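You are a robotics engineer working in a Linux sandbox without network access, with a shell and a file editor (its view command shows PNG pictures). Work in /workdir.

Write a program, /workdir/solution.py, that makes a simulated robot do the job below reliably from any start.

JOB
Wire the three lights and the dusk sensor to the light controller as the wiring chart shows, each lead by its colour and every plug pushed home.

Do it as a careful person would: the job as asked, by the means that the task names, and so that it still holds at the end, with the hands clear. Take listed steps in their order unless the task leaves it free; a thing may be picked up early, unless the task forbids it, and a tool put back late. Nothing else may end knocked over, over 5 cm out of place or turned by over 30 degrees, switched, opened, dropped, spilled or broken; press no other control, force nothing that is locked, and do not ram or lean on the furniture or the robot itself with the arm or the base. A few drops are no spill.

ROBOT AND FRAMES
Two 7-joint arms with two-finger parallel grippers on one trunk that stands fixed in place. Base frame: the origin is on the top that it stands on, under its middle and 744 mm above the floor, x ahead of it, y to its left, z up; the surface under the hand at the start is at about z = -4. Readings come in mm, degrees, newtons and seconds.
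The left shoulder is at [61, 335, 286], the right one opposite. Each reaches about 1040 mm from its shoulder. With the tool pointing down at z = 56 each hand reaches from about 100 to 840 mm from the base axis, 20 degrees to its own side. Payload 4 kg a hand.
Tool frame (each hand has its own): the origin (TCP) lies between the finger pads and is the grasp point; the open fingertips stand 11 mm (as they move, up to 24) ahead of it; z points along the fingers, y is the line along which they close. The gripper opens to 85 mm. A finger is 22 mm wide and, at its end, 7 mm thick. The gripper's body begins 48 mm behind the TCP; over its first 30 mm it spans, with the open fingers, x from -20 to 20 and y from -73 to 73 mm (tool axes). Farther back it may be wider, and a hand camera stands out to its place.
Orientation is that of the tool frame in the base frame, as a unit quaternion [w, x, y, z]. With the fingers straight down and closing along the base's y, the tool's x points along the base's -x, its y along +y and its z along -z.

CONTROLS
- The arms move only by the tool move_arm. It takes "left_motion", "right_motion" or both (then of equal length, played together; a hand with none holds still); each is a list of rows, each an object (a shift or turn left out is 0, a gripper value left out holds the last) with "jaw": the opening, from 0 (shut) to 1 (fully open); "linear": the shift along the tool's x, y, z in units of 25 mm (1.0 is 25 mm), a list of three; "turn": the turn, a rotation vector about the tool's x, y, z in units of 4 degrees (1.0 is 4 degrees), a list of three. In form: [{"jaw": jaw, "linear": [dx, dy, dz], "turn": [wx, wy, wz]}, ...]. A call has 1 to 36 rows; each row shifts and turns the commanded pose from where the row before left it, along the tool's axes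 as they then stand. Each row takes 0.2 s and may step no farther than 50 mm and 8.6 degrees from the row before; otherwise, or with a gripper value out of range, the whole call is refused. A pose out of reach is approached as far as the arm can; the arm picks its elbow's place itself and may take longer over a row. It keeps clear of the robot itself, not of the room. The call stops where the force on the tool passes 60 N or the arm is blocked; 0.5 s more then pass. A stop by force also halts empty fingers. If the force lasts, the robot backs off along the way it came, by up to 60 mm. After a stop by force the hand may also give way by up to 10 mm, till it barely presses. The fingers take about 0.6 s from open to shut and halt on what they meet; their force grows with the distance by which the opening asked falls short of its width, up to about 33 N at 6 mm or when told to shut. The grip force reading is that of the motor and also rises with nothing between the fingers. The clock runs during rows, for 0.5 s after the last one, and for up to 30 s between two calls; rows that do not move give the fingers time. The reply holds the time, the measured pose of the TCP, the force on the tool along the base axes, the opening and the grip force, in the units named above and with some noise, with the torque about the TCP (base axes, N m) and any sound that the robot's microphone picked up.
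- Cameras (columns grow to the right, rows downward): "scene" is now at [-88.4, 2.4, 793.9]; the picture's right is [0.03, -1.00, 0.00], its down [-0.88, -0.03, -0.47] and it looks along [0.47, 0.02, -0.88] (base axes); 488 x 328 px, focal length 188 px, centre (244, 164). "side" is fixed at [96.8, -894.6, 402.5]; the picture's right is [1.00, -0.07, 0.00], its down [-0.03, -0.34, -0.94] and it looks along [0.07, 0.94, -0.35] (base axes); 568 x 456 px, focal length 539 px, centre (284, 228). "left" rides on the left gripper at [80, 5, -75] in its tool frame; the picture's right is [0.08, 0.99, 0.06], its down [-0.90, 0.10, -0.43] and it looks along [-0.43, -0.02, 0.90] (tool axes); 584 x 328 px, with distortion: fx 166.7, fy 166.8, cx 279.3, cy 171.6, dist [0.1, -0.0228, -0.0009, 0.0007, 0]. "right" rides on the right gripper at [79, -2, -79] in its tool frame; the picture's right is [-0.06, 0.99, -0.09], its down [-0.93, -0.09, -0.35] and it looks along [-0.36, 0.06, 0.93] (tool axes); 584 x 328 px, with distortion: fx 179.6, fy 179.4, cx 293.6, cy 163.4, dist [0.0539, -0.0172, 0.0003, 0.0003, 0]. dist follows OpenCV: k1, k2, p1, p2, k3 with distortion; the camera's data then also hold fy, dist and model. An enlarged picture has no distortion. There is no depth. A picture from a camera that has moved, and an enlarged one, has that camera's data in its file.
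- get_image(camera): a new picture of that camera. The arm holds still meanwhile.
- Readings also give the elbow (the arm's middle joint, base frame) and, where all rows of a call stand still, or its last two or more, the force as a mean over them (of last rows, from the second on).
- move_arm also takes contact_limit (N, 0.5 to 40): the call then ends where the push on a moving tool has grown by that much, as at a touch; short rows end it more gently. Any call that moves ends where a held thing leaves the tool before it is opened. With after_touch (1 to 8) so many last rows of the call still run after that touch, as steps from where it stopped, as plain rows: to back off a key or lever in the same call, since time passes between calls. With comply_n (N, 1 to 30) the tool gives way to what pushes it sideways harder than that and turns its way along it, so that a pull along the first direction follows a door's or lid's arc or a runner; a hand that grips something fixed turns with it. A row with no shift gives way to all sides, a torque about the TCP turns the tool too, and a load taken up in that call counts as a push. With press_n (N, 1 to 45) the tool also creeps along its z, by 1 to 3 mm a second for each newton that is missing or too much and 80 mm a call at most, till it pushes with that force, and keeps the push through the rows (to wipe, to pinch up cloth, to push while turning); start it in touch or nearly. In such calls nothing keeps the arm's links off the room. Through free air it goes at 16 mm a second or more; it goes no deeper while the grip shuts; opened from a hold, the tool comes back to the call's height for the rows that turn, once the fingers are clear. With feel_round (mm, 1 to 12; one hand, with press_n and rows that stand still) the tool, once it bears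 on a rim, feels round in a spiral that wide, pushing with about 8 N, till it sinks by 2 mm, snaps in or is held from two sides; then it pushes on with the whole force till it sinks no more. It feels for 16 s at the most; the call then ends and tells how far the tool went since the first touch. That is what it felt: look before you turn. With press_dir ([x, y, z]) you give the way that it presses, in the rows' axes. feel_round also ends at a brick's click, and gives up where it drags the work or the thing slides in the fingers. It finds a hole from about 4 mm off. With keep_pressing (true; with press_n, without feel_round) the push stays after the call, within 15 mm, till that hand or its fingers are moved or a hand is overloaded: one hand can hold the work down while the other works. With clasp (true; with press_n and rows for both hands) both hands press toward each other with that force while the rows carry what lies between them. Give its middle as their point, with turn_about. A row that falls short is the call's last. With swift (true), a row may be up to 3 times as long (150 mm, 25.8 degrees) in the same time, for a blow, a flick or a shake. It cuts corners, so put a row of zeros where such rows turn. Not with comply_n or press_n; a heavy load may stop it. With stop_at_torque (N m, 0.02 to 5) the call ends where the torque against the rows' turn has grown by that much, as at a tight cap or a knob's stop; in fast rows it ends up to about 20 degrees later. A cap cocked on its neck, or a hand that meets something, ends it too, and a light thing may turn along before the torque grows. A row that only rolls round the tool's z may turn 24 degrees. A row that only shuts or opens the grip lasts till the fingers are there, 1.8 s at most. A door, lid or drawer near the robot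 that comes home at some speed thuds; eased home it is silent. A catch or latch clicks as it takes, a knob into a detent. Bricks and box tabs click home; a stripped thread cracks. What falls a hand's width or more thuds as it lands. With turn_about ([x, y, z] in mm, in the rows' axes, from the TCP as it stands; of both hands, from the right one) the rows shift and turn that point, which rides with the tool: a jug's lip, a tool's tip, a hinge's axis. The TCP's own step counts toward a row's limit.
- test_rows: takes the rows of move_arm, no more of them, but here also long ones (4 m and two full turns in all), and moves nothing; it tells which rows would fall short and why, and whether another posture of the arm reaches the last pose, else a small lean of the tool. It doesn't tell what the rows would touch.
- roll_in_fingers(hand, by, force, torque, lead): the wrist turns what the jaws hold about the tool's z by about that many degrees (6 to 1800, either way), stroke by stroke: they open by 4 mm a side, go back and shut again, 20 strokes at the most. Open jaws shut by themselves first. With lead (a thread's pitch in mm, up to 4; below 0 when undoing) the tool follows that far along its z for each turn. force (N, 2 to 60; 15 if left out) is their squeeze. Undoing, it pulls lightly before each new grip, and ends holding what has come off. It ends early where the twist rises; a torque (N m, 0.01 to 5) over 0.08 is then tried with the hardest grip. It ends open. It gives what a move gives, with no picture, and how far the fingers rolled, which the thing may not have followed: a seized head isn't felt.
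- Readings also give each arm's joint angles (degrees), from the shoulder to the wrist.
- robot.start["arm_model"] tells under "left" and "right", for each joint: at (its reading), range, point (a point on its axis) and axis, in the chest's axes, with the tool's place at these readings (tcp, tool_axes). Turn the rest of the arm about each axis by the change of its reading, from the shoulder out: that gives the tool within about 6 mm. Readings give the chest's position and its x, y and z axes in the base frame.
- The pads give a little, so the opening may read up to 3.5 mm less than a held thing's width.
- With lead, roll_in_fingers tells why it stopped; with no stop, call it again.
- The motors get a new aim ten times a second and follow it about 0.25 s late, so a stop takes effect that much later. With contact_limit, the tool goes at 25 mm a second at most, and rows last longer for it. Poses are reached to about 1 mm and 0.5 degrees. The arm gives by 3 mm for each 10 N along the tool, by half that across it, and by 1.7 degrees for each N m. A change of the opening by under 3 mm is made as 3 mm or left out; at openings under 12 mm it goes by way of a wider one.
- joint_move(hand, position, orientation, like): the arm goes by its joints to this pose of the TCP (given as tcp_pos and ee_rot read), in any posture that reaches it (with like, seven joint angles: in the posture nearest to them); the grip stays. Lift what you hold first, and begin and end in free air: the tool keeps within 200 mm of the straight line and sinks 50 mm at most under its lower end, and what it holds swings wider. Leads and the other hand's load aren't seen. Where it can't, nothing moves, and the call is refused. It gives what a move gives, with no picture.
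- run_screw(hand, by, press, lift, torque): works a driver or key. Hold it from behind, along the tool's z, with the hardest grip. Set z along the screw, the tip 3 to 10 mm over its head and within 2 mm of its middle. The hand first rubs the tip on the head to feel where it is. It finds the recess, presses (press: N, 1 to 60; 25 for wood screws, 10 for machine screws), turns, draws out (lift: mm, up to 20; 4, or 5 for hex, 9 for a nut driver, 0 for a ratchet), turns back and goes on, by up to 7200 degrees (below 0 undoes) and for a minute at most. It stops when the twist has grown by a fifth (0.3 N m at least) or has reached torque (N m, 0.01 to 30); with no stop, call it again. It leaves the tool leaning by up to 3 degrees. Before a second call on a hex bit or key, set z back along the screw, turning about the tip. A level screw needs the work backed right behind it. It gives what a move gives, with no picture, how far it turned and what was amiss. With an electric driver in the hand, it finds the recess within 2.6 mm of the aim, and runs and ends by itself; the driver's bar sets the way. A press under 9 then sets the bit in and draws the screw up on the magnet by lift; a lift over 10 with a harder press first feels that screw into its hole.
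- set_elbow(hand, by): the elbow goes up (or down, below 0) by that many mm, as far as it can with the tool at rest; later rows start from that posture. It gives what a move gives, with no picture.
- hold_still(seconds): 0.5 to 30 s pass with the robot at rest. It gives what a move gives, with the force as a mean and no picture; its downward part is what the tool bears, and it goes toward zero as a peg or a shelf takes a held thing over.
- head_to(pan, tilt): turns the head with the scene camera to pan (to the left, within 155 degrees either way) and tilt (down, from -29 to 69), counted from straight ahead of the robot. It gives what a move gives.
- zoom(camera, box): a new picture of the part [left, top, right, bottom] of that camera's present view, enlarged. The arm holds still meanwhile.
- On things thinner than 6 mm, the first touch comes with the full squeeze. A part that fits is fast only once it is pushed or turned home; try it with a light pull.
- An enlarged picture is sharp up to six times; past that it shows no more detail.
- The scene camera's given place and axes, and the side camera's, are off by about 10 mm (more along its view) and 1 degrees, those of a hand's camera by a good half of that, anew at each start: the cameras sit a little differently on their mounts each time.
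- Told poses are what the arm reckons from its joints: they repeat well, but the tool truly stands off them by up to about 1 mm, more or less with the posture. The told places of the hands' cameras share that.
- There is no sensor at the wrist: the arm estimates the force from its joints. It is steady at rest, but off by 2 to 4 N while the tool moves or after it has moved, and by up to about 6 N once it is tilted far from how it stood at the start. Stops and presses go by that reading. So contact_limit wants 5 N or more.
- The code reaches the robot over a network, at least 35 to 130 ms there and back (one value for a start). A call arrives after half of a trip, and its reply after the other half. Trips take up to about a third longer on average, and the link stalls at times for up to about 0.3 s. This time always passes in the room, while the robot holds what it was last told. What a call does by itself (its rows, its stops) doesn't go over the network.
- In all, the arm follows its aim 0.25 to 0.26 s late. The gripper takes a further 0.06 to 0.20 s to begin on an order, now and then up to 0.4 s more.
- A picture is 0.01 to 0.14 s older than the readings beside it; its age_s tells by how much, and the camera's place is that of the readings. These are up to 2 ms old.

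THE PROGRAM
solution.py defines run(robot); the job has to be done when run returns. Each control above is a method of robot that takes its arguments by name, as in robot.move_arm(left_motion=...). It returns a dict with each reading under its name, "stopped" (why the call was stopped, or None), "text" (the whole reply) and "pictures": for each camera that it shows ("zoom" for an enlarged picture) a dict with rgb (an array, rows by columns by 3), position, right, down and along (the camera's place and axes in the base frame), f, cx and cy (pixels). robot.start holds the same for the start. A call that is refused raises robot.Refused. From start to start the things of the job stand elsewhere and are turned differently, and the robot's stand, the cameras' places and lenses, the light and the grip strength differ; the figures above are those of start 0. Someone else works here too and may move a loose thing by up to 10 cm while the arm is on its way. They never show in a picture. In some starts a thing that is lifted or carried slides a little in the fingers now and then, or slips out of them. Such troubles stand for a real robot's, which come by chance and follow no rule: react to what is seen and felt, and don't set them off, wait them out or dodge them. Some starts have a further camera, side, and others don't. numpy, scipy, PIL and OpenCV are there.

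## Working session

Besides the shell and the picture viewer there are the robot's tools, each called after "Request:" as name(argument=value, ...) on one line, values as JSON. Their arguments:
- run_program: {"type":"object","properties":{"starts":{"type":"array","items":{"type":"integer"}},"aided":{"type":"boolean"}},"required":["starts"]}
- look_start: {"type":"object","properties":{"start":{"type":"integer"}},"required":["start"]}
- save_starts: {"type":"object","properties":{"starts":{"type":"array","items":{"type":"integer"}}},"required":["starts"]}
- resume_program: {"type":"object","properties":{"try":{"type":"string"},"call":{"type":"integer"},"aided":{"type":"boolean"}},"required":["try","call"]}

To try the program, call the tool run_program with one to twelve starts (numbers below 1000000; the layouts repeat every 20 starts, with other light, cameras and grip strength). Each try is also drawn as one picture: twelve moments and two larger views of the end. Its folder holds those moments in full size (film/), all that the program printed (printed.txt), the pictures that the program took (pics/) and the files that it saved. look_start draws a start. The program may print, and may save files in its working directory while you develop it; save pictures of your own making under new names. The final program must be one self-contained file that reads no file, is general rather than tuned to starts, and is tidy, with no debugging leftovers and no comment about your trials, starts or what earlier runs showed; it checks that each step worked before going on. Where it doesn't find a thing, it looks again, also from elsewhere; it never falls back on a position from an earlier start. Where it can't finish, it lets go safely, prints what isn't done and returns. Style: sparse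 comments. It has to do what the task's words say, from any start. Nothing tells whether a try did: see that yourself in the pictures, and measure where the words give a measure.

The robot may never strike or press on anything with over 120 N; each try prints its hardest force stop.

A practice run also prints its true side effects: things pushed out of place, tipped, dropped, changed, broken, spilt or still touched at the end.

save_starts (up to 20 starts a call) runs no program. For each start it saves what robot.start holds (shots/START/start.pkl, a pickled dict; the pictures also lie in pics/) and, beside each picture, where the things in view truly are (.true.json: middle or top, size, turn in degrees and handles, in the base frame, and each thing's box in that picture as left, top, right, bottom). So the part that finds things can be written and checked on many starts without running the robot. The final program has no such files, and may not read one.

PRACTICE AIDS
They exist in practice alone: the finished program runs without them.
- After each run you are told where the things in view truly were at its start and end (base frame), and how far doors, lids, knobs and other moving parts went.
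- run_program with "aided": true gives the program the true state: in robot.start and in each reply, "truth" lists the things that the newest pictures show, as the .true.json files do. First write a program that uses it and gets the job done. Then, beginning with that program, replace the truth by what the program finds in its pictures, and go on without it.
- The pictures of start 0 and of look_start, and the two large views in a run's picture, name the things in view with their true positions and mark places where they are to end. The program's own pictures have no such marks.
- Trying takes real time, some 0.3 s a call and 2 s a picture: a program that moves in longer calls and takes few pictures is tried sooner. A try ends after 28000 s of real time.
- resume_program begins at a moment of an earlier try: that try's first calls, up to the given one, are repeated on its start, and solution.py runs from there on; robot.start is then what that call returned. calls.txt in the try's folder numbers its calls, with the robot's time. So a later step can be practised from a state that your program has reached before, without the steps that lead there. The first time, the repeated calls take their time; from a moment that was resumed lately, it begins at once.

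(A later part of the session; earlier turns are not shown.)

View /workdir/dev/m.png

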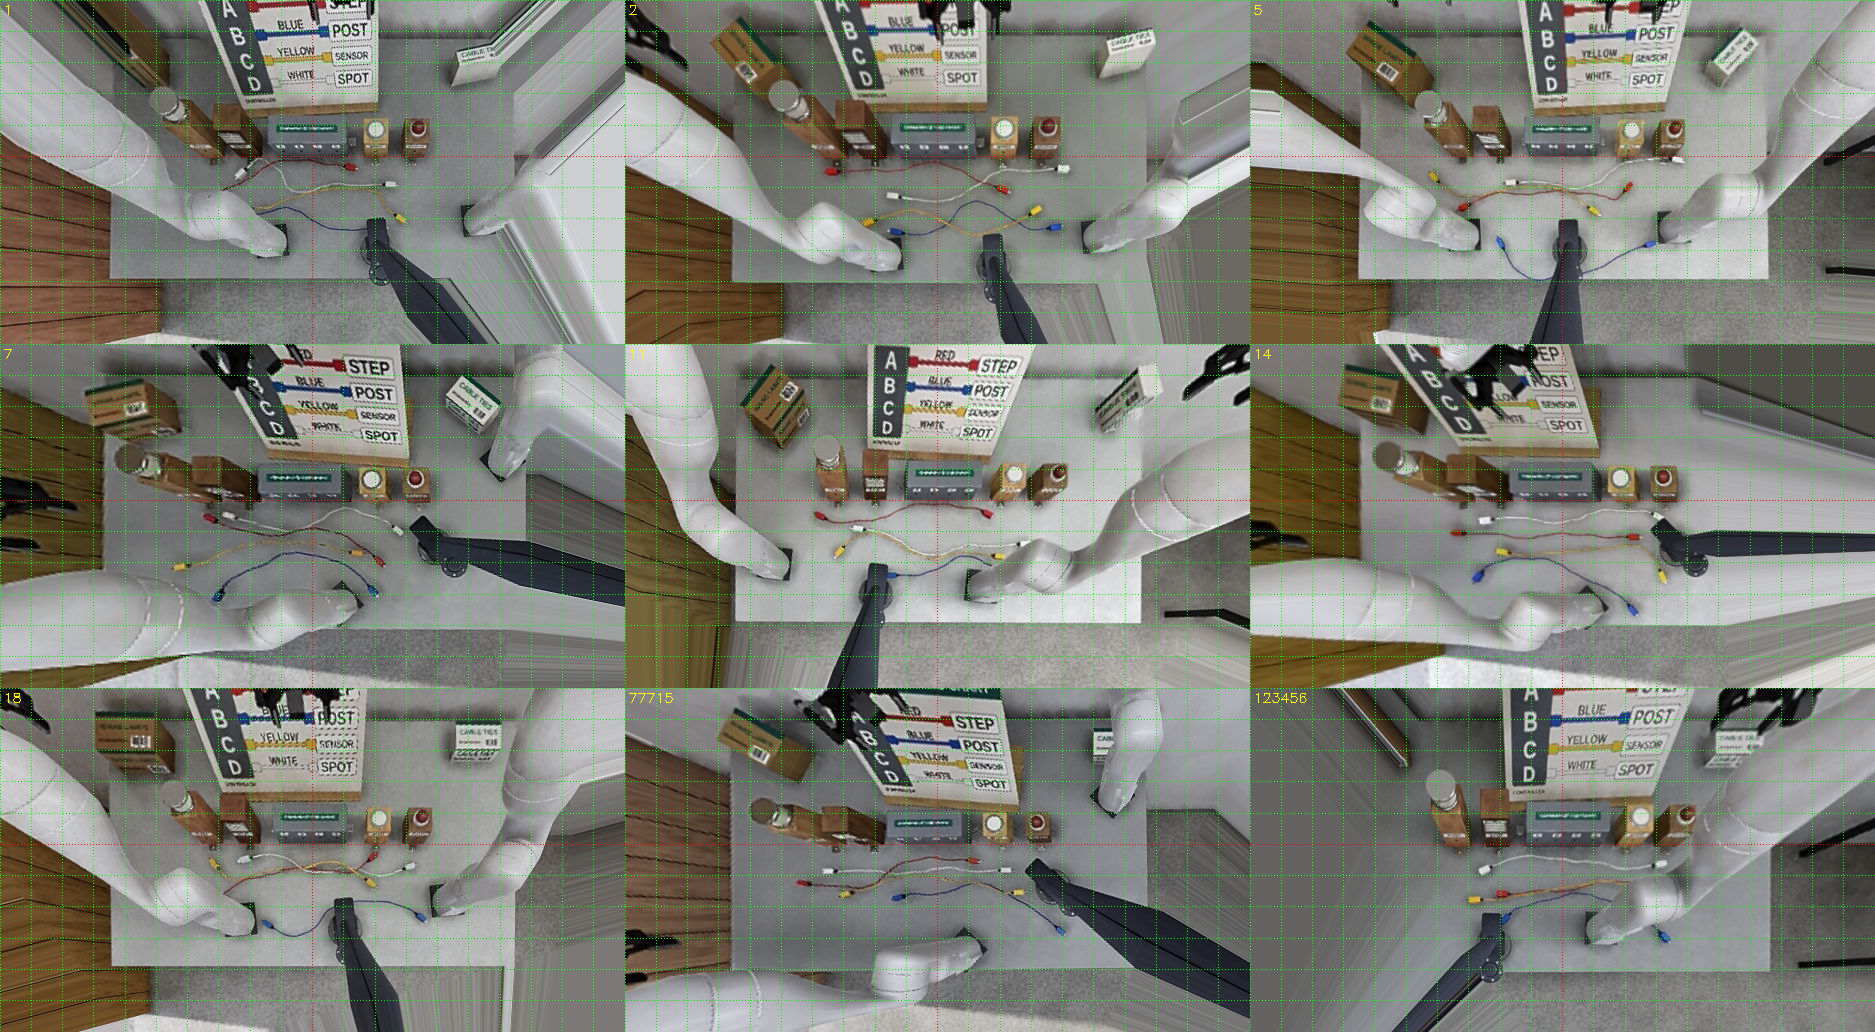

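```bash
cd /workdir && ls -la . src dev runs && cat src/a_base.py src/b_view.py src/c_chart.py
```

```text
.:
total 44
drwxr-xr-x  8 agent agent 4096 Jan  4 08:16 .
drwxr-xr-x 22 root  root  4096 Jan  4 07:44 ..
drwxr-xr-x  2 agent agent 4096 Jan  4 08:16 dev
drwxr-xr-x  2 agent agent 4096 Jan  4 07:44 pics
drwxr-xr-x 12 agent agent 4096 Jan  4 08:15 runs
drwxr-xr-x 29 agent agent 4096 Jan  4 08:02 shots
-rw-r--r--  1 agent agent 9943 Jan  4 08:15 solution.py
drwxr-xr-x  2 agent agent 4096 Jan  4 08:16 src
drwxr-xr-x  3 agent agent 4096 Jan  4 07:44 start0

dev:
total 10820
drwxr-xr-x 2 agent agent    4096 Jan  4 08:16 .
drwxr-xr-x 8 agent agent    4096 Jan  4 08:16 ..
-rw-r--r-- 1 agent agent    1601 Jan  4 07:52 base.py
-rw-r--r-- 1 agent agent    1018 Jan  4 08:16 dbg.py
-rw-r--r-- 1 agent agent    4475 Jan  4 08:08 exp.py
-rw-r--r-- 1 agent agent    3435 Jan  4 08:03 kin.py
-rw-r--r-- 1 agent agent    1322 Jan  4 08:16 lib.py
-rw-r--r-- 1 agent agent 3133880 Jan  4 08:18 m.png
-rw-r--r-- 1 agent agent     830 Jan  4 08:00 mont.py
-rw-r--r-- 1 agent agent 2443078 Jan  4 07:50 sc0.png
-rw-r--r-- 1 agent agent 2257724 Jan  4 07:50 sc12.png
-rw-r--r-- 1 agent agent  787187 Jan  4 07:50 sc18.png
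-rw-r--r-- 1 agent agent 2403563 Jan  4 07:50 sc6.png
-rw-r--r-- 1 agent agent    1065 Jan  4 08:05 tools.py

runs:
total 48
drwxr-xr-x 12 agent agent 4096 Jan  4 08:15 .
drwxr-xr-x  8 agent agent 4096 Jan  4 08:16 ..
drwxr-xr-x  4 agent agent 4096 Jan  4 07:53 002_start0
drwxr-xr-x  4 agent agent 4096 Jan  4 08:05 004_start0
drwxr-xr-x  4 agent agent 4096 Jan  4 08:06 005_start0
drwxr-xr-x  4 agent agent 4096 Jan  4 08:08 006_start0
drwxr-xr-x  4 agent agent 4096 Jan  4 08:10 007_start0
drwxr-xr-x  4 agent agent 4096 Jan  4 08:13 008_start0
drwxr-xr-x  4 agent agent 4096 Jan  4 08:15 009_start101
drwxr-xr-x  4 agent agent 4096 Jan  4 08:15 009_start107
drwxr-xr-x  4 agent agent 4096 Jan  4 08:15 009_start114
drwxr-xr-x  4 agent agent 4096 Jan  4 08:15 009_start116

src:
total 24
drwxr-xr-x 2 agent agent 4096 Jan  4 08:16 .
drwxr-xr-x 8 agent agent 4096 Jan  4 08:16 ..
-rw-r--r-- 1 agent agent 1565 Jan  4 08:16 a_base.py
-rw-r--r-- 1 agent agent 4073 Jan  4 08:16 b_view.py
-rw-r--r-- 1 agent agent 4930 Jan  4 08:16 c_chart.py
"""Wires three lights and a dusk sensor to their controller as the wiring chart shows."""
import itertools
from dataclasses import dataclass, field, replace

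import cv2
import numpy as np
from scipy import ndimage
from scipy.optimize import least_squares, linear_sum_assignment
from scipy.spatial.transform import Rotation

HANDS = ('left', 'right')
COLOURS = ('red', 'blue', 'yellow', 'white')
LETTERS = ('A', 'B', 'C', 'D')
DEVICE_HEIGHT = {'POST': 190, 'STEP': 138, 'SPOT': 86, 'SENSOR': 104}
HUES = {'red': 0, 'yellow': 49, 'green': 160, 'blue': 221}
X, Y, Z = np.eye(3)
DOWN = np.diag([-1., 1, -1])


class Trouble(Exception):
    """A step did not work."""


# ---------------------------------------------------------------- geometry

def unit(v):
    v = np.asarray(v, float)
    return v / np.maximum(np.linalg.norm(v, axis=-1, keepdims=True), 1e-9)


def length(v):
    return np.linalg.norm(v, axis=-1)


def spin(axis, degrees):
    """Rotation matrices about one axis, for any array of angles."""
    x, y, z = unit(axis)
    k = np.array([[0, -z, y], [z, 0, -x], [-y, x, 0]])
    a = np.radians(np.asarray(degrees, float))[..., None, None]
    return np.eye(3) + np.sin(a) * k + (1 - np.cos(a)) * (k @ k)


def apply(R, v):
    return np.einsum('...ij,...j->...i', R, v)


def wrap(degrees):
    return (degrees + 180) % 360 - 180


def heading(v):
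    return np.degrees(np.arctan2(v[1], v[0]))


def grid(origin, across, down, columns, rows):
    return origin + np.asarray(columns)[None, :, None] * across + np.asarray(rows)[:, None, None] * down


# ---------------------------------------------------------------- pictures

@dataclass
class View:
    """A picture with its camera; the rows of axes are right, down and along."""
    position: np.ndarray
    axes: np.ndarray
    focal: np.ndarray
    centre: np.ndarray
    radial: tuple
    rgb: np.ndarray

    @classmethod
    def of(cls, picture):
        axes = np.array([picture[k] for k in ('right', 'down', 'along')], float)
        dist = picture.get('dist')
        return cls(np.array(picture['position'], float), axes,
                   np.array([picture['f'], picture.get('fy') or picture['f']]),
                   np.array([picture['cx'], picture['cy']]) - 0.5,
                   (0, 0) if dist is None else tuple(dist[:2]), balanced(picture['rgb']))

    @property
    def size(self):
        return np.array(self.rgb.shape[1::-1])

    def moved(self, p, R):
        return replace(self, position=p + R @ self.position, axes=self.axes @ R.T)

    def corrected(self, error):
        turn = Rotation.from_rotvec(error[3:], degrees=True).as_matrix()
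        return replace(self, position=self.position + error[:3] @ self.axes, axes=turn @ self.axes)

    def project(self, points):
        d = (np.asarray(points, float) - self.position) @ self.axes.T
        xy = d[..., :2] / np.maximum(d[..., 2:], 1e-2)
        r2 = np.minimum((xy ** 2).sum(-1, keepdims=True), 4)
        return self.centre + self.focal * xy * (1 + self.radial[0] * r2 + self.radial[1] * r2 ** 2)

    def ray(self, pixels):
        xy = bent = (np.asarray(pixels, float) - self.centre) / self.focal
        for _ in range(6):
            r2 = np.minimum((xy ** 2).sum(-1, keepdims=True), 4)
            xy = bent / (1 + self.radial[0] * r2 + self.radial[1] * r2 ** 2)
        return unit(xy @ self.axes[:2] + self.axes[2])

    def on_plane(self, pixels, point, normal=Z):
        ray = self.ray(pixels)
        return self.position + ray * (((point - self.position) @ normal) / (ray @ normal))[..., None]

    def shows(self, points, border=0):
        uv = self.project(points)
        return ((uv >= border) & (uv <= self.size - 1 - border)).all(-1)

    def sample(self, points, image=None):
        uv = np.clip(self.project(points), -9, 9999).astype('f4')
        return cv2.remap(self.rgb if image is None else image, uv, None, cv2.INTER_LINEAR,
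                         borderMode=cv2.BORDER_REPLICATE)


def balanced(rgb):
    """Takes out the colour cast, judged by the picture's greyish parts."""
    rgb = np.asarray(rgb, 'f4')
    pixels = rgb[::4, ::4].reshape(-1, 3)
    pixels = pixels[(pixels.min(1) > 70) & (pixels.min(1) > 0.72 * pixels.max(1))]
    if len(pixels) < 50:
        return rgb
    pixels = pixels[pixels.sum(1) >= np.median(pixels.sum(1))]
    return rgb / np.median(pixels / pixels.mean(1, keepdims=True), 0)


def blur(image, sigma):
    return cv2.GaussianBlur(np.asarray(image, 'f4'), (0, 0), sigma)


def disc(diameter):
    return cv2.getStructuringElement(cv2.MORPH_ELLIPSE, (int(diameter) | 1,) * 2)


def tint(rgb, colour):
    """Saturation, counted only near the colour's hue."""
    hue = cv2.cvtColor(rgb, cv2.COLOR_RGB2HSV)[..., 0]
    reach = {'green': 45, 'blue': 35}.get(colour, 20)
    near = np.clip((reach - np.abs(wrap(hue - HUES[colour]))) / 10, 0, 1)
    return near * np.ptp(rgb, axis=-1) / (rgb.max(-1) + 15)


def blobs(mask, least):
    """The pixels (column, row) of each connected patch, largest first."""
    _, labels, stats, _ = cv2.connectedComponentsWithStats(mask.astype('u1'))
    order = [i for i in np.argsort(-stats[:, 4]) if i and stats[i, 4] >= least]
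    return [np.argwhere(labels == i)[:, ::-1] for i in order]


def oblong(points):
    """Middle, long direction, length and width of the rectangle round level points."""
    corners = cv2.boxPoints(cv2.minAreaRect(points[:, :2].astype('f4'))).astype(float)
    short, long = sorted([corners[1] - corners[0], corners[2] - corners[1]], key=length)
    return np.append(corners.mean(0), points[0, 2]), np.append(unit(long), 0), length(long), length(short)


# ---------------------------------------------------------------- chart, labels and sockets

def stamp(ink):
    rows, columns = np.nonzero(ink > 0.5)
    if len(rows) < 8:
        return np.zeros(24 * 72)
    patch = ink[rows.min():rows.max() + 1, columns.min():columns.max() + 1].astype('f4')
    patch = blur(cv2.resize(patch, (72, 24), interpolation=cv2.INTER_AREA), 1.5).ravel()
    return unit(patch - patch.mean())


def read_words(inks, words):
    """Tells which of the words each patch of ink spells."""
    drawn = [cv2.putText(np.zeros((90, 320), 'u1'), word, (10, 65), cv2.FONT_HERSHEY_SIMPLEX, 2, 1, 6) for word in words]
    match = np.array([stamp(ink) for ink in inks]) @ np.array([stamp(ink) for ink in drawn]).T
    rows, columns = linear_sum_assignment(-match)
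    dbg('words', words, match.round(2).tolist())
    if match[rows, columns].min() < 0.3:
        raise Trouble('the lettering cannot be read')
    return [words[k] for k in columns]


def green_bands(view, height, gap):
    mask = cv2.morphologyEx((tint(blur(view.rgb, 0.7), 'green') > 0.2).astype('u1'), cv2.MORPH_CLOSE, disc(gap))
    return [(pixels, *oblong(view.on_plane(pixels, height * Z))) for pixels in blobs(mask, 12)
            if view.ray(pixels)[:, 2].max() < -0.3]


def controller_strips(view, gap):
    """Green name strips on a grey lid, as middle and long direction, likeliest first."""
    found = []
    for _, middle, along, long, wide in green_bands(view, 72, gap):
        if 100 < long < 220 and 8 < wide < 45:
            lid = view.sample(grid(middle, along, np.cross(Z, along), np.linspace(-60, 60, 9), [-24, 24]))
            grey = np.median(np.ptp(lid, axis=-1) / lid.max(-1), 1).max()
            uneven = abs(np.log(lid[0].mean() / lid[1].mean()))
            found.append((abs(long - 165) / 100 + grey + uneven + lid.mean() / 400, middle, along, long))
    return [strip[1:] for strip in sorted(found, key=lambda strip: strip[0])]


def chart_sheet(view, inward):
    """The chart, squared up by its title band to a sheet 400 wide."""
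    bands = green_bands(view, 250, 7)
    if not bands:
        raise Trouble('the chart is not in view')
    pixels, middle, along = bands[0][:3]
    hull = view.on_plane(cv2.convexHull(pixels.astype('i4'))[:, 0], middle)
    edges = np.roll(hull, -1, 0) - hull
    edges = edges[(length(edges) > 30) & (np.abs(unit(edges) @ along) > 0.98)]
    right = unit(np.sign(edges @ np.cross(inward, Z)) @ edges)
    down = spin(right, -30) @ -Z
    flat = (view.on_plane(pixels, middle, np.cross(right, down)) - middle) @ np.array([right, down]).T
    (left, top), (end, _) = np.percentile(flat, [0.3, 99.7], axis=0)
    step = (end - left) / 400
    return view.sample(grid(middle, right, down, left + step * np.arange(400), top + step * np.arange(300)))


def symbol_colour(patch):
    strengths = [np.median(tint(patch, colour)) for colour in COLOURS[:3]] + [0.3]
    return COLOURS[int(np.argmax(strengths))]


def read_chart(view, inward):
    """Gives each colour's controller letter and device."""
    sheet = chart_sheet(view, inward)
    bright = sheet.max(-1)
    ink = 1 - bright / np.percentile(bright[:, 100:390], 75, axis=1, keepdims=True)
    dark = (ink > 0.35) & (np.ptp(sheet, axis=-1) < 0.45 * bright + 10)
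    panels = blobs(cv2.morphologyEx(ndimage.binary_fill_holes(dark[:275, :130]).astype('u1'), cv2.MORPH_OPEN, disc(21)), 5000)
    if not panels:
        raise Trouble('the chart cannot be read')
    (left, top), (right, bottom) = panels[0].min(0), panels[0].max(0)
    print_on_panel = ink[top + 4:bottom - 3, left + 10:right - 9] < 0.3
    glyphs = sorted(blobs(print_on_panel, 80)[:4], key=lambda glyph: glyph[:, 1].mean())
    if len(glyphs) < 4:
        raise Trouble('the chart cannot be read')
    letters, words, starts, ends = [], [], [], []
    for glyph in glyphs:
        (x0, y0), (x1, y1) = glyph.min(0), glyph.max(0)
        row = top + 4 + (y0 + y1) // 2
        letters.append(print_on_panel[y0:y1 + 1, x0:x1 + 1])
        starts.append(symbol_colour(sheet[row - 4:row + 5, right + 5:right + 14]))
        ends.append(symbol_colour(sheet[row - 4:row + 5, 258:267]))
        words.append(word_ink(ink[row - 17:row + 18, 276:392]))
    dbg_image('chart', sheet)
    if len(set(starts)) < 4 or len(set(ends)) < 4:
        raise Trouble('the colours on the chart cannot be told apart')
    letters, words = read_words(letters, LETTERS), read_words(words, tuple(DEVICE_HEIGHT))
    return {colour: (letters[starts.index(colour)], words[ends.index(colour)]) for colour in starts}


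def word_ink(ink):
    """Keeps the lettering and drops the frame round it."""
    word = np.zeros(ink.shape)
    for pixels in blobs(ink > 0.5 * np.percentile(ink, 97), 25):
        rows = pixels[:, 1]
        if 10 < np.ptp(rows) < 29 and abs(rows.mean() - len(ink) / 2) < 8 and np.ptp(pixels[:, 0]) > 5:
            word[rows, pixels[:, 0]] = 1
    return word
```

```bash
cd /workdir && cat dev/kin.py dev/dbg.py dev/lib.py dev/base.py dev/exp.py dev/mont.py
```

```text
def unit(v):
    v = np.asarray(v, float)
    return v / np.maximum(np.linalg.norm(v, axis=-1, keepdims=True), 1e-9)


def spin(axis, degrees):
    """Rotation matrices about one axis, for any array of angles."""
    x, y, z = unit(axis)
    k = np.array([[0, -z, y], [z, 0, -x], [-y, x, 0]])
    a = np.radians(np.asarray(degrees, float))[..., None, None]
    return np.eye(3) + np.sin(a) * k + (1 - np.cos(a)) * (k @ k)


def apply(R, v):
    return np.einsum('...ij,...j->...i', R, v)


def wrap(degrees):
    return (degrees + 180) % 360 - 180


class Kinematics:
    """One arm, reduced to its upright pose, where the joint axes run z, y, z, y, z, y, z."""

    def __init__(self, model, chest):
        self.limits = np.array(model['range'], float)
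        self.points = np.array(model['point'] + [model['tcp']], float) + chest
        self.axes = unit(model['axis'])
        self.tool = np.array(model['tool_axes'], float).T
        points, turns = self.chain(-np.array(model['at']))
        self.signs = np.sign(apply(turns, self.axes).sum(1))
        self.axes = np.eye(3)[[2, 1, 2, 1, 2, 1, 2]] * self.signs[:, None]
        self.points, self.tool = points, turns[6] @ self.tool

    def chain(self, q):
        """Joint points, ending with the TCP, and each link's rotation."""
        q = np.asarray(q, float)
        R = np.eye(3)
        points, turns = [np.broadcast_to(self.points[0], q.shape[:-1] + (3,))], []
        for j in range(7):
            R = R @ spin(self.axes[j], q[..., j])
            turns.append(R)
            points.append(points[-1] + R @ (self.points[j + 1] - self.points[j]))
        return np.stack(points, -2), np.stack(turns, -3)

    def pose(self, q):
        points, turns = self.chain(q)
        return points[..., 7, :], turns[..., 6, :, :] @ self.tool

    def postures(self, p, R, step=6, margin=4):
        """All joint vectors that reach a pose, sampled along the first joint."""
        P = self.points
        upper, fore = P[3, 2] - P[1, 2], P[5, 2] - P[3, 2]
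        offset = P[5, 1] - P[2, 1]
        turn = R @ self.tool.T
        wrist = p - turn @ (P[7] - P[5])
        t1 = np.repeat(np.arange(-174., 175, step), 2)
        w = apply(spin([0, 0, 1], -t1), wrist - P[0]) - [0, P[2, 1] - P[0, 1], P[1, 2] - P[0, 2]]
        with np.errstate(invalid='ignore', divide='ignore'):
            t4 = self.signs[3] * np.arccos(((w * w).sum(1) - offset ** 2 - upper ** 2 - fore ** 2) / (2 * upper * fore))
            vx, vz = fore * np.sin(t4), upper + fore * np.cos(t4)
            ux = np.sqrt(vx ** 2 + offset ** 2 - w[:, 1] ** 2) * np.resize([1, -1], len(t1))
        t3 = np.arctan2(w[:, 1], ux) - np.arctan2(offset, vx)
        t2 = np.arctan2(w[:, 0], w[:, 2]) - np.arctan2(ux, vz)
        arm = np.column_stack([t1, np.degrees(t2), np.degrees(t3), np.degrees(t4)])[np.isfinite(ux)]
        M = turn
        for j in range(4):
            M = spin(np.abs(self.axes[j]), -arm[:, j]) @ M
        hand = np.degrees(np.column_stack([np.arctan2(M[:, 1, 2], M[:, 0, 2]), np.arccos(np.clip(M[:, 2, 2], -1, 1)),
                                           np.arctan2(M[:, 2, 1], -M[:, 2, 0])]))
        flipped = hand * [1, -1, 1] + [180, 0, 180]
        q = wrap(np.vstack([np.hstack([arm, hand]), np.hstack([arm, flipped])]) * self.signs)
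        return q[self.slack(q) > margin]

    def slack(self, q):
        return np.minimum(q - self.limits[:, 0], self.limits[:, 1] - q).min(-1)
import pickle as _pickle, time as _time
np.set_printoptions(precision=1, suppress=True, linewidth=200)
_N = [0]
_T0 = _time.time()
def dbg(*a):
    print(f'[{_time.time()-_T0:.0f}]', *[np.round(x, 2) if isinstance(x, (float, np.floating)) else x for x in a], flush=True)
def dbg_image(name, image):
    _N[0] += 1
    image = np.clip(np.asarray(image, float), 0, 255).astype('u1')
    cv2.imwrite(f'd{_N[0]:03d}_{name}.jpg', image[..., ::-1] if image.ndim == 3 else image)
def dbg_save(name, *things):
    _N[0] += 1
    def plain(t):
        if isinstance(t, (list, tuple)): return [plain(x) for x in t]
        if isinstance(t, dict): return {k: plain(x) for k, x in t.items()}
        if hasattr(t, '__dataclass_fields__'):
            d = {k: plain(getattr(t, k)) for k in t.__dataclass_fields__}
            if 'rgb' in d: d['rgb'] = np.clip(d['rgb'], 0, 255).astype('u1')
            return {'_cls': type(t).__name__, **d}
        return t
    _pickle.dump(plain(things), open(f'd{_N[0]:03d}_{name}.pkl', 'wb'))
import glob, json, pickle, sys, os, time
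sys.path.insert(0,'/workdir/dev')
for _f in sorted(glob.glob('/workdir/src/*.py'))+['/workdir/dev/dbg.py']: exec(compile(open(_f).read(),_f,'exec'))
from mont import montage
IMS=[]
def dbg_image(name,image):
    image=np.clip(np.asarray(image,float),0,255).astype('u1'); IMS.append((name,np.ascontiguousarray(image[...,::-1]) if image.ndim==3 else image))
def flush(cols=4,scale=1):
    montage([i for _,i in IMS],cols,'/workdir/dev/m.png',[n for n,_ in IMS],scale); IMS.clear()
def load(f):
    f=f.replace('.png','').replace('.json','')
    c=json.load(open(f+'.json')); c['rgb']=cv2.imread(f+'.png')[:,:,::-1].copy(); return View.of(c)
def unpack(f):
    def back(t):
        if isinstance(t,list): return [back(x) for x in t]
        if isinstance(t,dict):
            d={k:back(x) for k,x in t.items() if k!='_cls'}
            if 'rgb' in d: d['rgb']=d['rgb'].astype('f4')
            return globals()[t['_cls']](**d) if '_cls' in t else d
        return t
    return back(pickle.load(open(f,'rb')))
def start(i): return pickle.load(open(f'/workdir/shots/{i}/start.pkl','rb'))
def truth(i):
    T={}
    for f in glob.glob(f'/workdir/shots/{i}/pics/*.true.json'):
        for t in json.load(open(f))['things']: T[(t['name'],tuple(t['centre']))]=t
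    return list(T.values())
import numpy as np, cv2, pickle, time
from scipy.spatial.transform import Rotation as Rot

def quat_R(q):
    return Rot.from_quat([q[1], q[2], q[3], q[0]]).as_matrix()
def R_quat(R):
    x, y, z, w = Rot.from_matrix(R).as_quat()
    return [float(w), float(x), float(y), float(z)]
def Rz(a): return Rot.from_euler('z', a, degrees=True).as_matrix()
def Ry(a): return Rot.from_euler('y', a, degrees=True).as_matrix()
def Rx(a): return Rot.from_euler('x', a, degrees=True).as_matrix()
DOWN = np.diag([-1., 1, -1])

class Bot:
    def __init__(s, robot):
        s.r = robot; s.st = robot.start
    def pose(s, h):
        return np.array(s.st[h+'_tcp_pos'], float), quat_R(s.st[h+'_ee_rot'])
    def rows(s, p0, R0, p1, R1, step=40, ang=8, jaw=None):
        rv = Rot.from_matrix(R0.T @ R1).as_rotvec()
        n = int(max(1, np.ceil(np.linalg.norm(p1-p0)/step), np.ceil(np.degrees(np.linalg.norm(rv))/ang)))
        out = []
        for i in range(n):
            Ri = R0 @ Rot.from_rotvec(rv*i/n).as_matrix()
            row = {'linear': list(map(float, Ri.T @ (p1-p0)/n/25)), 'turn': list(map(float, np.degrees(rv)/n/4))}
            if jaw is not None: row['jaw'] = jaw
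            out.append(row)
        return out
    def go(s, h, p, R=None, step=40, ang=8, jaw=None, **kw):
        p0, R0 = s.pose(h)
        rows = s.rows(p0, R0, np.array(p, float), R0 if R is None else R, step, ang, jaw)
        for i in range(0, len(rows), 36):
            s.st = s.r.move_arm(**{h+'_motion': rows[i:i+36]}, **kw)
            if s.st['stopped']: print('stopped', s.st['stopped']); break
        return s.st
START=0
def grip_R(yaw, tilt=0, roll=0):
    return Rz(yaw) @ Rx(roll) @ Ry(-tilt) @ DOWN
def project(c, P):
    d = np.asarray(P, float) - c['position']
    x, y = d @ c['right'] / (d @ c['along']), d @ c['down'] / (d @ c['along'])
    if 'dist' in c:
        k1, k2, p1, p2, k3 = c['dist']; r = x*x+y*y; g = 1+k1*r+k2*r*r
        x, y = x*g+2*p1*x*y+p2*(r+2*x*x), y*g+p1*(r+2*y*y)+2*p2*x*y
    return np.stack([c['cx']+c['f']*x, c['cy']+c.get('fy', c['f'])*y], -1)
class Exp(Bot):
    def __init__(s, robot):
        Bot.__init__(s, robot)
        now = s.st
        if 'side' not in s.st.get('pictures', {}): print('keys', list(now), list(now['pictures'])); s.st = pickle.load(open(f'/workdir/shots/{START}/start.pkl','rb'))
        s.st0 = s.st
        s.K = {h: Kinematics(s.st['arm_model'][h], np.array(s.st['chest position'])) for h in ('left', 'right')}
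        s.cam = {}
        for h in s.K:
            p, R = s.pose(h); c = dict(s.st['pictures'][h])
            c['position'] = R.T @ (c['position']-p)
            for k in ('right', 'down', 'along'): c[k] = R.T @ c[k]
            s.cam[h] = c
        s.st = now
        if 'time' not in now: s.st = robot.hold_still(seconds=0.5)
    def q(s, h): return np.array(s.st[h+'_joint angles'])
    def jm(s, h, p, R, like=None):
        Q = s.K[h].postures(np.array(p, float), R, margin=8)
        if not len(Q): print('no ik', p); return
        e = s.K[h].chain(Q)[0][:, 3, 2]
        q = Q[np.argmin(np.abs(Q-(s.q(h) if like is None else like)).sum(1)-e)]
        t = time.time(); t0 = s.st['time']; q0 = s.q(h)
        try:
            s.st = s.r.joint_move(hand=h, position=list(map(float, p)), orientation=R_quat(R), like=q.tolist())
        except s.r.Refused as ex:
            print('refused', p, ex); return
        print('jm', h, 'want', q.round(1), 'got', s.q(h), 'dq', np.abs(q-q0).max().round(), 'T', round(s.st['time']-t0, 1), 'real', round(time.time()-t, 1), 'err', (s.pose(h)[0]-p).round(1), s.st['stopped'])
        return s.st
    def view(s, h):
        if h not in s.cam: return s.st0['pictures'][h]
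        p, R = s.pose(h); c = dict(s.cam[h]); c['position'] = p + R @ c['position']
        for k in ('right', 'down', 'along'): c[k] = R @ c[k]
        return c
    def zoom(s, h, P, k):
        c = s.view(h); u, v = project(c, P); H, W = c['rgb'].shape[:2]
        w, hh = W/k/2, H/k/2
        u = np.clip(u, w, W-w); v = np.clip(v, hh, H-hh)
        r = s.r.zoom(camera=h, box=[float(u-w), float(v-hh), float(u+w), float(v+hh)])
        z = r['pictures']['zoom']
        if 0: print('zoom', h, round(u, 1), round(v, 1), k, r['text'], z['f'], z['cx'], z['cy'], project(z, P).round(1))
        return z
    def show(s, h, tag=''):
        st = s.st
        print(tag, 't', st['time'], st[h+'_tcp_pos'], st[h+'_ee_rot'], 'F', st[h+'_contact_force'], 'gap', st[h+'_finger_gap'], st[h+'_grip_force'], 'q', st[h+'_joint angles'], st['stopped'], [l for l in st['text'].split('\n') if not l.startswith(('time', 'left_', 'right_', 'chest', 'head', 'left joints', 'right joints'))])
from scipy.optimize import least_squares
def find_hole(c, P, n=np.array([1., 0, 0]), r=14, s=5):
    ey = np.cross([0, 0, 1], n)
    a = np.arange(-r*s, r*s+1)/s
    A, B = np.meshgrid(a, a)
    X = np.array(P)+A[..., None]*ey+B[..., None]*np.array([0, 0, 1.])
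    uv = project(c, X).astype('f4')
    g = cv2.remap(c['rgb'], uv[..., 0], uv[..., 1], 1, borderMode=cv2.BORDER_REPLICATE).max(2).astype('f4')
    d = cv2.GaussianBlur(g, (0, 0), 3*s)-cv2.GaussianBlur(g, (0, 0), 1.2*s)
    i, j = np.unravel_index(d.argmax(), d.shape)
    rr = np.hypot(A-A[i, j], B-B[i, j])
    lo, hi = np.median(g[rr < 1.2]), np.median(g[(rr > 3.8) & (rr < 5)])
    m = (g < (lo+hi)/2) & (rr < 4.5)
    return project(c, X[m].mean(0)), 2*np.sqrt(m.sum()/np.pi)/s, lo, hi
def calib(obs, P0, cam):
    M = np.array([cam['right'], cam['down'], cam['along']])
    def res(x):
        out = []
        for c, k, uv in obs:
            A = np.array([c['right'], c['down'], c['along']])
            d = Rot.from_rotvec(np.radians(x[3:6])).as_matrix() @ (A @ (x[6+3*k:9+3*k]-c['position'])-x[:3])
            out += list((d[:2]/d[2]-(uv-[c['cx'], c['cy']])/c['f'])*d[2])
        return np.r_[np.array(out)/0.3, x[:3]/5, x[3:6]/0.6]
    r = least_squares(res, np.r_[np.zeros(6), np.ravel(P0)])
    print('calib', r.x[:6], 'sd', np.sqrt(np.diag(np.linalg.inv(r.jac.T@r.jac)))[:9], '\n', r.x[6:].reshape(-1, 3), '\nres', r.fun[:-6]*.3)
    return r.x
import sys, cv2, numpy as np
def montage(ims, cols=3, out='dev/m.png', labels=None, scale=1):
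    ims=[cv2.resize(i,None,fx=scale,fy=scale,interpolation=cv2.INTER_AREA if scale<1 else cv2.INTER_CUBIC) for i in ims]
    H=max(i.shape[0] for i in ims); W=max(i.shape[1] for i in ims)
    rows=(len(ims)+cols-1)//cols
    M=np.zeros((rows*H,cols*W,3),np.uint8)
    for k,i in enumerate(ims):
        if i.ndim==2: i=cv2.cvtColor(i,cv2.COLOR_GRAY2BGR)
        r,c=divmod(k,cols); M[r*H:r*H+i.shape[0],c*W:c*W+i.shape[1]]=i
        if labels: cv2.putText(M,str(labels[k]),(c*W+3,r*H+14),0,0.45,(0,255,255),1)
    cv2.imwrite(out,M)
if __name__=='__main__':
    cols=int(sys.argv[1]); scale=float(sys.argv[2]); fs=sys.argv[3:]
    montage([cv2.imread(f) for f in fs],cols,'/workdir/dev/m.png',[f.split('/')[-1][:-4] for f in fs],scale)
```

```bash
cd /workdir && ls runs/009_start101/pics runs/008_start0/pics runs/007_start0/pics runs/006_start0/pics runs/004_start0/pics | grep -v json | tr '\n' ' '; tail -60 solution.py; python3 dev/mont.py 4 1 $(for i in 0 1 2 3 4 5 6 7 8 9 10 11 12 13 14 15 16 17 18 19; do ls shots/$i/pics/*scene.png; done)
```

```text
runs/004_start0/pics: 000_left.png 000_right.png 000_scene.png 000_side.png 004_zoom.png 006_zoom.png 009_zoom.png 012_zoom.png 013_zoom.png 018_right.png 019_zoom.png 021_right.png 022_zoom.png 025_right.png 026_zoom.png 028_right.png 029_zoom.png 032_right.png 033_zoom.png 035_right.png 036_zoom.png 041_right.png 047_left.png 049_left.png 050_side.png 052_left.png 053_side.png 054_scene.png  runs/006_start0/pics: 000_left.png 000_right.png 000_scene.png 000_side.png 005_zoom.png 006_zoom.png 007_zoom.png 009_zoom.png 010_zoom.png 011_zoom.png 014_zoom.png 015_zoom.png 016_zoom.png 018_zoom.png 019_zoom.png 020_zoom.png 023_zoom.png 024_zoom.png 025_zoom.png 028_zoom.png 029_zoom.png 030_zoom.png 035_zoom.png 037_zoom.png 039_zoom.png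 040_zoom.png 043_zoom.png 044_zoom.png  runs/007_start0/pics: 046_zoom.png 048_zoom.png 055_zoom.png 061_zoom.png 068_zoom.png 069_zoom.png  runs/008_start0/pics: 069_zoom.png 077_zoom.png 091_zoom.png 101_zoom.png 115_zoom.png 128_zoom.png 142_zoom.png 156_zoom.png 164_zoom.png  runs/009_start101/pics: 000_left.png 000_right.png 000_scene.png 000_side.png 002_scene.png 003_zoom.png 004_zoom.png 005_zoom.png 006_zoom.png 007_zoom.png 008_zoom.png 009_zoom.png 010_zoom.png 011_zoom.png         try:
            s.st = s.r.joint_move(hand=h, position=list(map(float, p)), orientation=R_quat(R), like=q.tolist())
        except s.r.Refused as ex:
            print('refused', p, ex); return
        print('jm', h, 'want', q.round(1), 'got', s.q(h), 'dq', np.abs(q-q0).max().round(), 'T', round(s.st['time']-t0, 1), 'real', round(time.time()-t, 1), 'err', (s.pose(h)[0]-p).round(1), s.st['stopped'])
        return s.st
    def view(s, h):
        if h not in s.cam: return s.st0['pictures'][h]
        p, R = s.pose(h); c = dict(s.cam[h]); c['position'] = p + R @ c['position']
        for k in ('right', 'down', 'along'): c[k] = R @ c[k]
        return c
    def zoom(s, h, P, k):
        c = s.view(h); u, v = project(c, P); H, W = c['rgb'].shape[:2]
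        w, hh = W/k/2, H/k/2
        u = np.clip(u, w, W-w); v = np.clip(v, hh, H-hh)
        r = s.r.zoom(camera=h, box=[float(u-w), float(v-hh), float(u+w), float(v+hh)])
        z = r['pictures']['zoom']
        if 0: print('zoom', h, round(u, 1), round(v, 1), k, r['text'], z['f'], z['cx'], z['cy'], project(z, P).round(1))
        return z
    def show(s, h, tag=''):
        st = s.st
        print(tag, 't', st['time'], st[h+'_tcp_pos'], st[h+'_ee_rot'], 'F', st[h+'_contact_force'], 'gap', st[h+'_finger_gap'], st[h+'_grip_force'], 'q', st[h+'_joint angles'], st['stopped'], [l for l in st['text'].split('\n') if not l.startswith(('time', 'left_', 'right_', 'chest', 'head', 'left joints', 'right joints'))])
from scipy.optimize import least_squares
def find_hole(c, P, n=np.array([1., 0, 0]), r=14, s=5):
    ey = np.cross([0, 0, 1], n)
    a = np.arange(-r*s, r*s+1)/s
    A, B = np.meshgrid(a, a)
    X = np.array(P)+A[..., None]*ey+B[..., None]*np.array([0, 0, 1.])
    uv = project(c, X).astype('f4')
    g = cv2.remap(c['rgb'], uv[..., 0], uv[..., 1], 1, borderMode=cv2.BORDER_REPLICATE).max(2).astype('f4')
    d = cv2.GaussianBlur(g, (0, 0), 3*s)-cv2.GaussianBlur(g, (0, 0), 1.2*s)
    i, j = np.unravel_index(d.argmax(), d.shape)
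    rr = np.hypot(A-A[i, j], B-B[i, j])
    lo, hi = np.median(g[rr < 1.2]), np.median(g[(rr > 3.8) & (rr < 5)])
    m = (g < (lo+hi)/2) & (rr < 4.5)
    return project(c, X[m].mean(0)), 2*np.sqrt(m.sum()/np.pi)/s, lo, hi
def calib(obs, P0, cam):
    M = np.array([cam['right'], cam['down'], cam['along']])
    def res(x):
        out = []
        for c, k, uv in obs:
            A = np.array([c['right'], c['down'], c['along']])
            d = Rot.from_rotvec(np.radians(x[3:6])).as_matrix() @ (A @ (x[6+3*k:9+3*k]-c['position'])-x[:3])
            out += list((d[:2]/d[2]-(uv-[c['cx'], c['cy']])/c['f'])*d[2])
        return np.r_[np.array(out)/0.3, x[:3]/5, x[3:6]/0.6]
    r = least_squares(res, np.r_[np.zeros(6), np.ravel(P0)])
    print('calib', r.x[:6], 'sd', np.sqrt(np.diag(np.linalg.inv(r.jac.T@r.jac)))[:9], '\n', r.x[6:].reshape(-1, 3), '\nres', r.fun[:-6]*.3)
    return r.x
def run(robot):
    b = Exp(robot)
    rows={}
    for h in b.K:
        p,R=b.pose(h); base=b.K[h].points[0]
        g=np.r_[base[:2]+unit((p-base)[:2])*310,520]
        rows[h+'_motion']=[{'linear':list(R.T@(g-p)/10/25)}]*10
    b.st=robot.move_arm(**rows)
    robot.get_image(camera='scene')
    for j in range(3):
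        for i in range(3):
            robot.zoom(camera='scene',box=[i*145+18,j*98+10,i*145+18+162,j*98+10+109])
```

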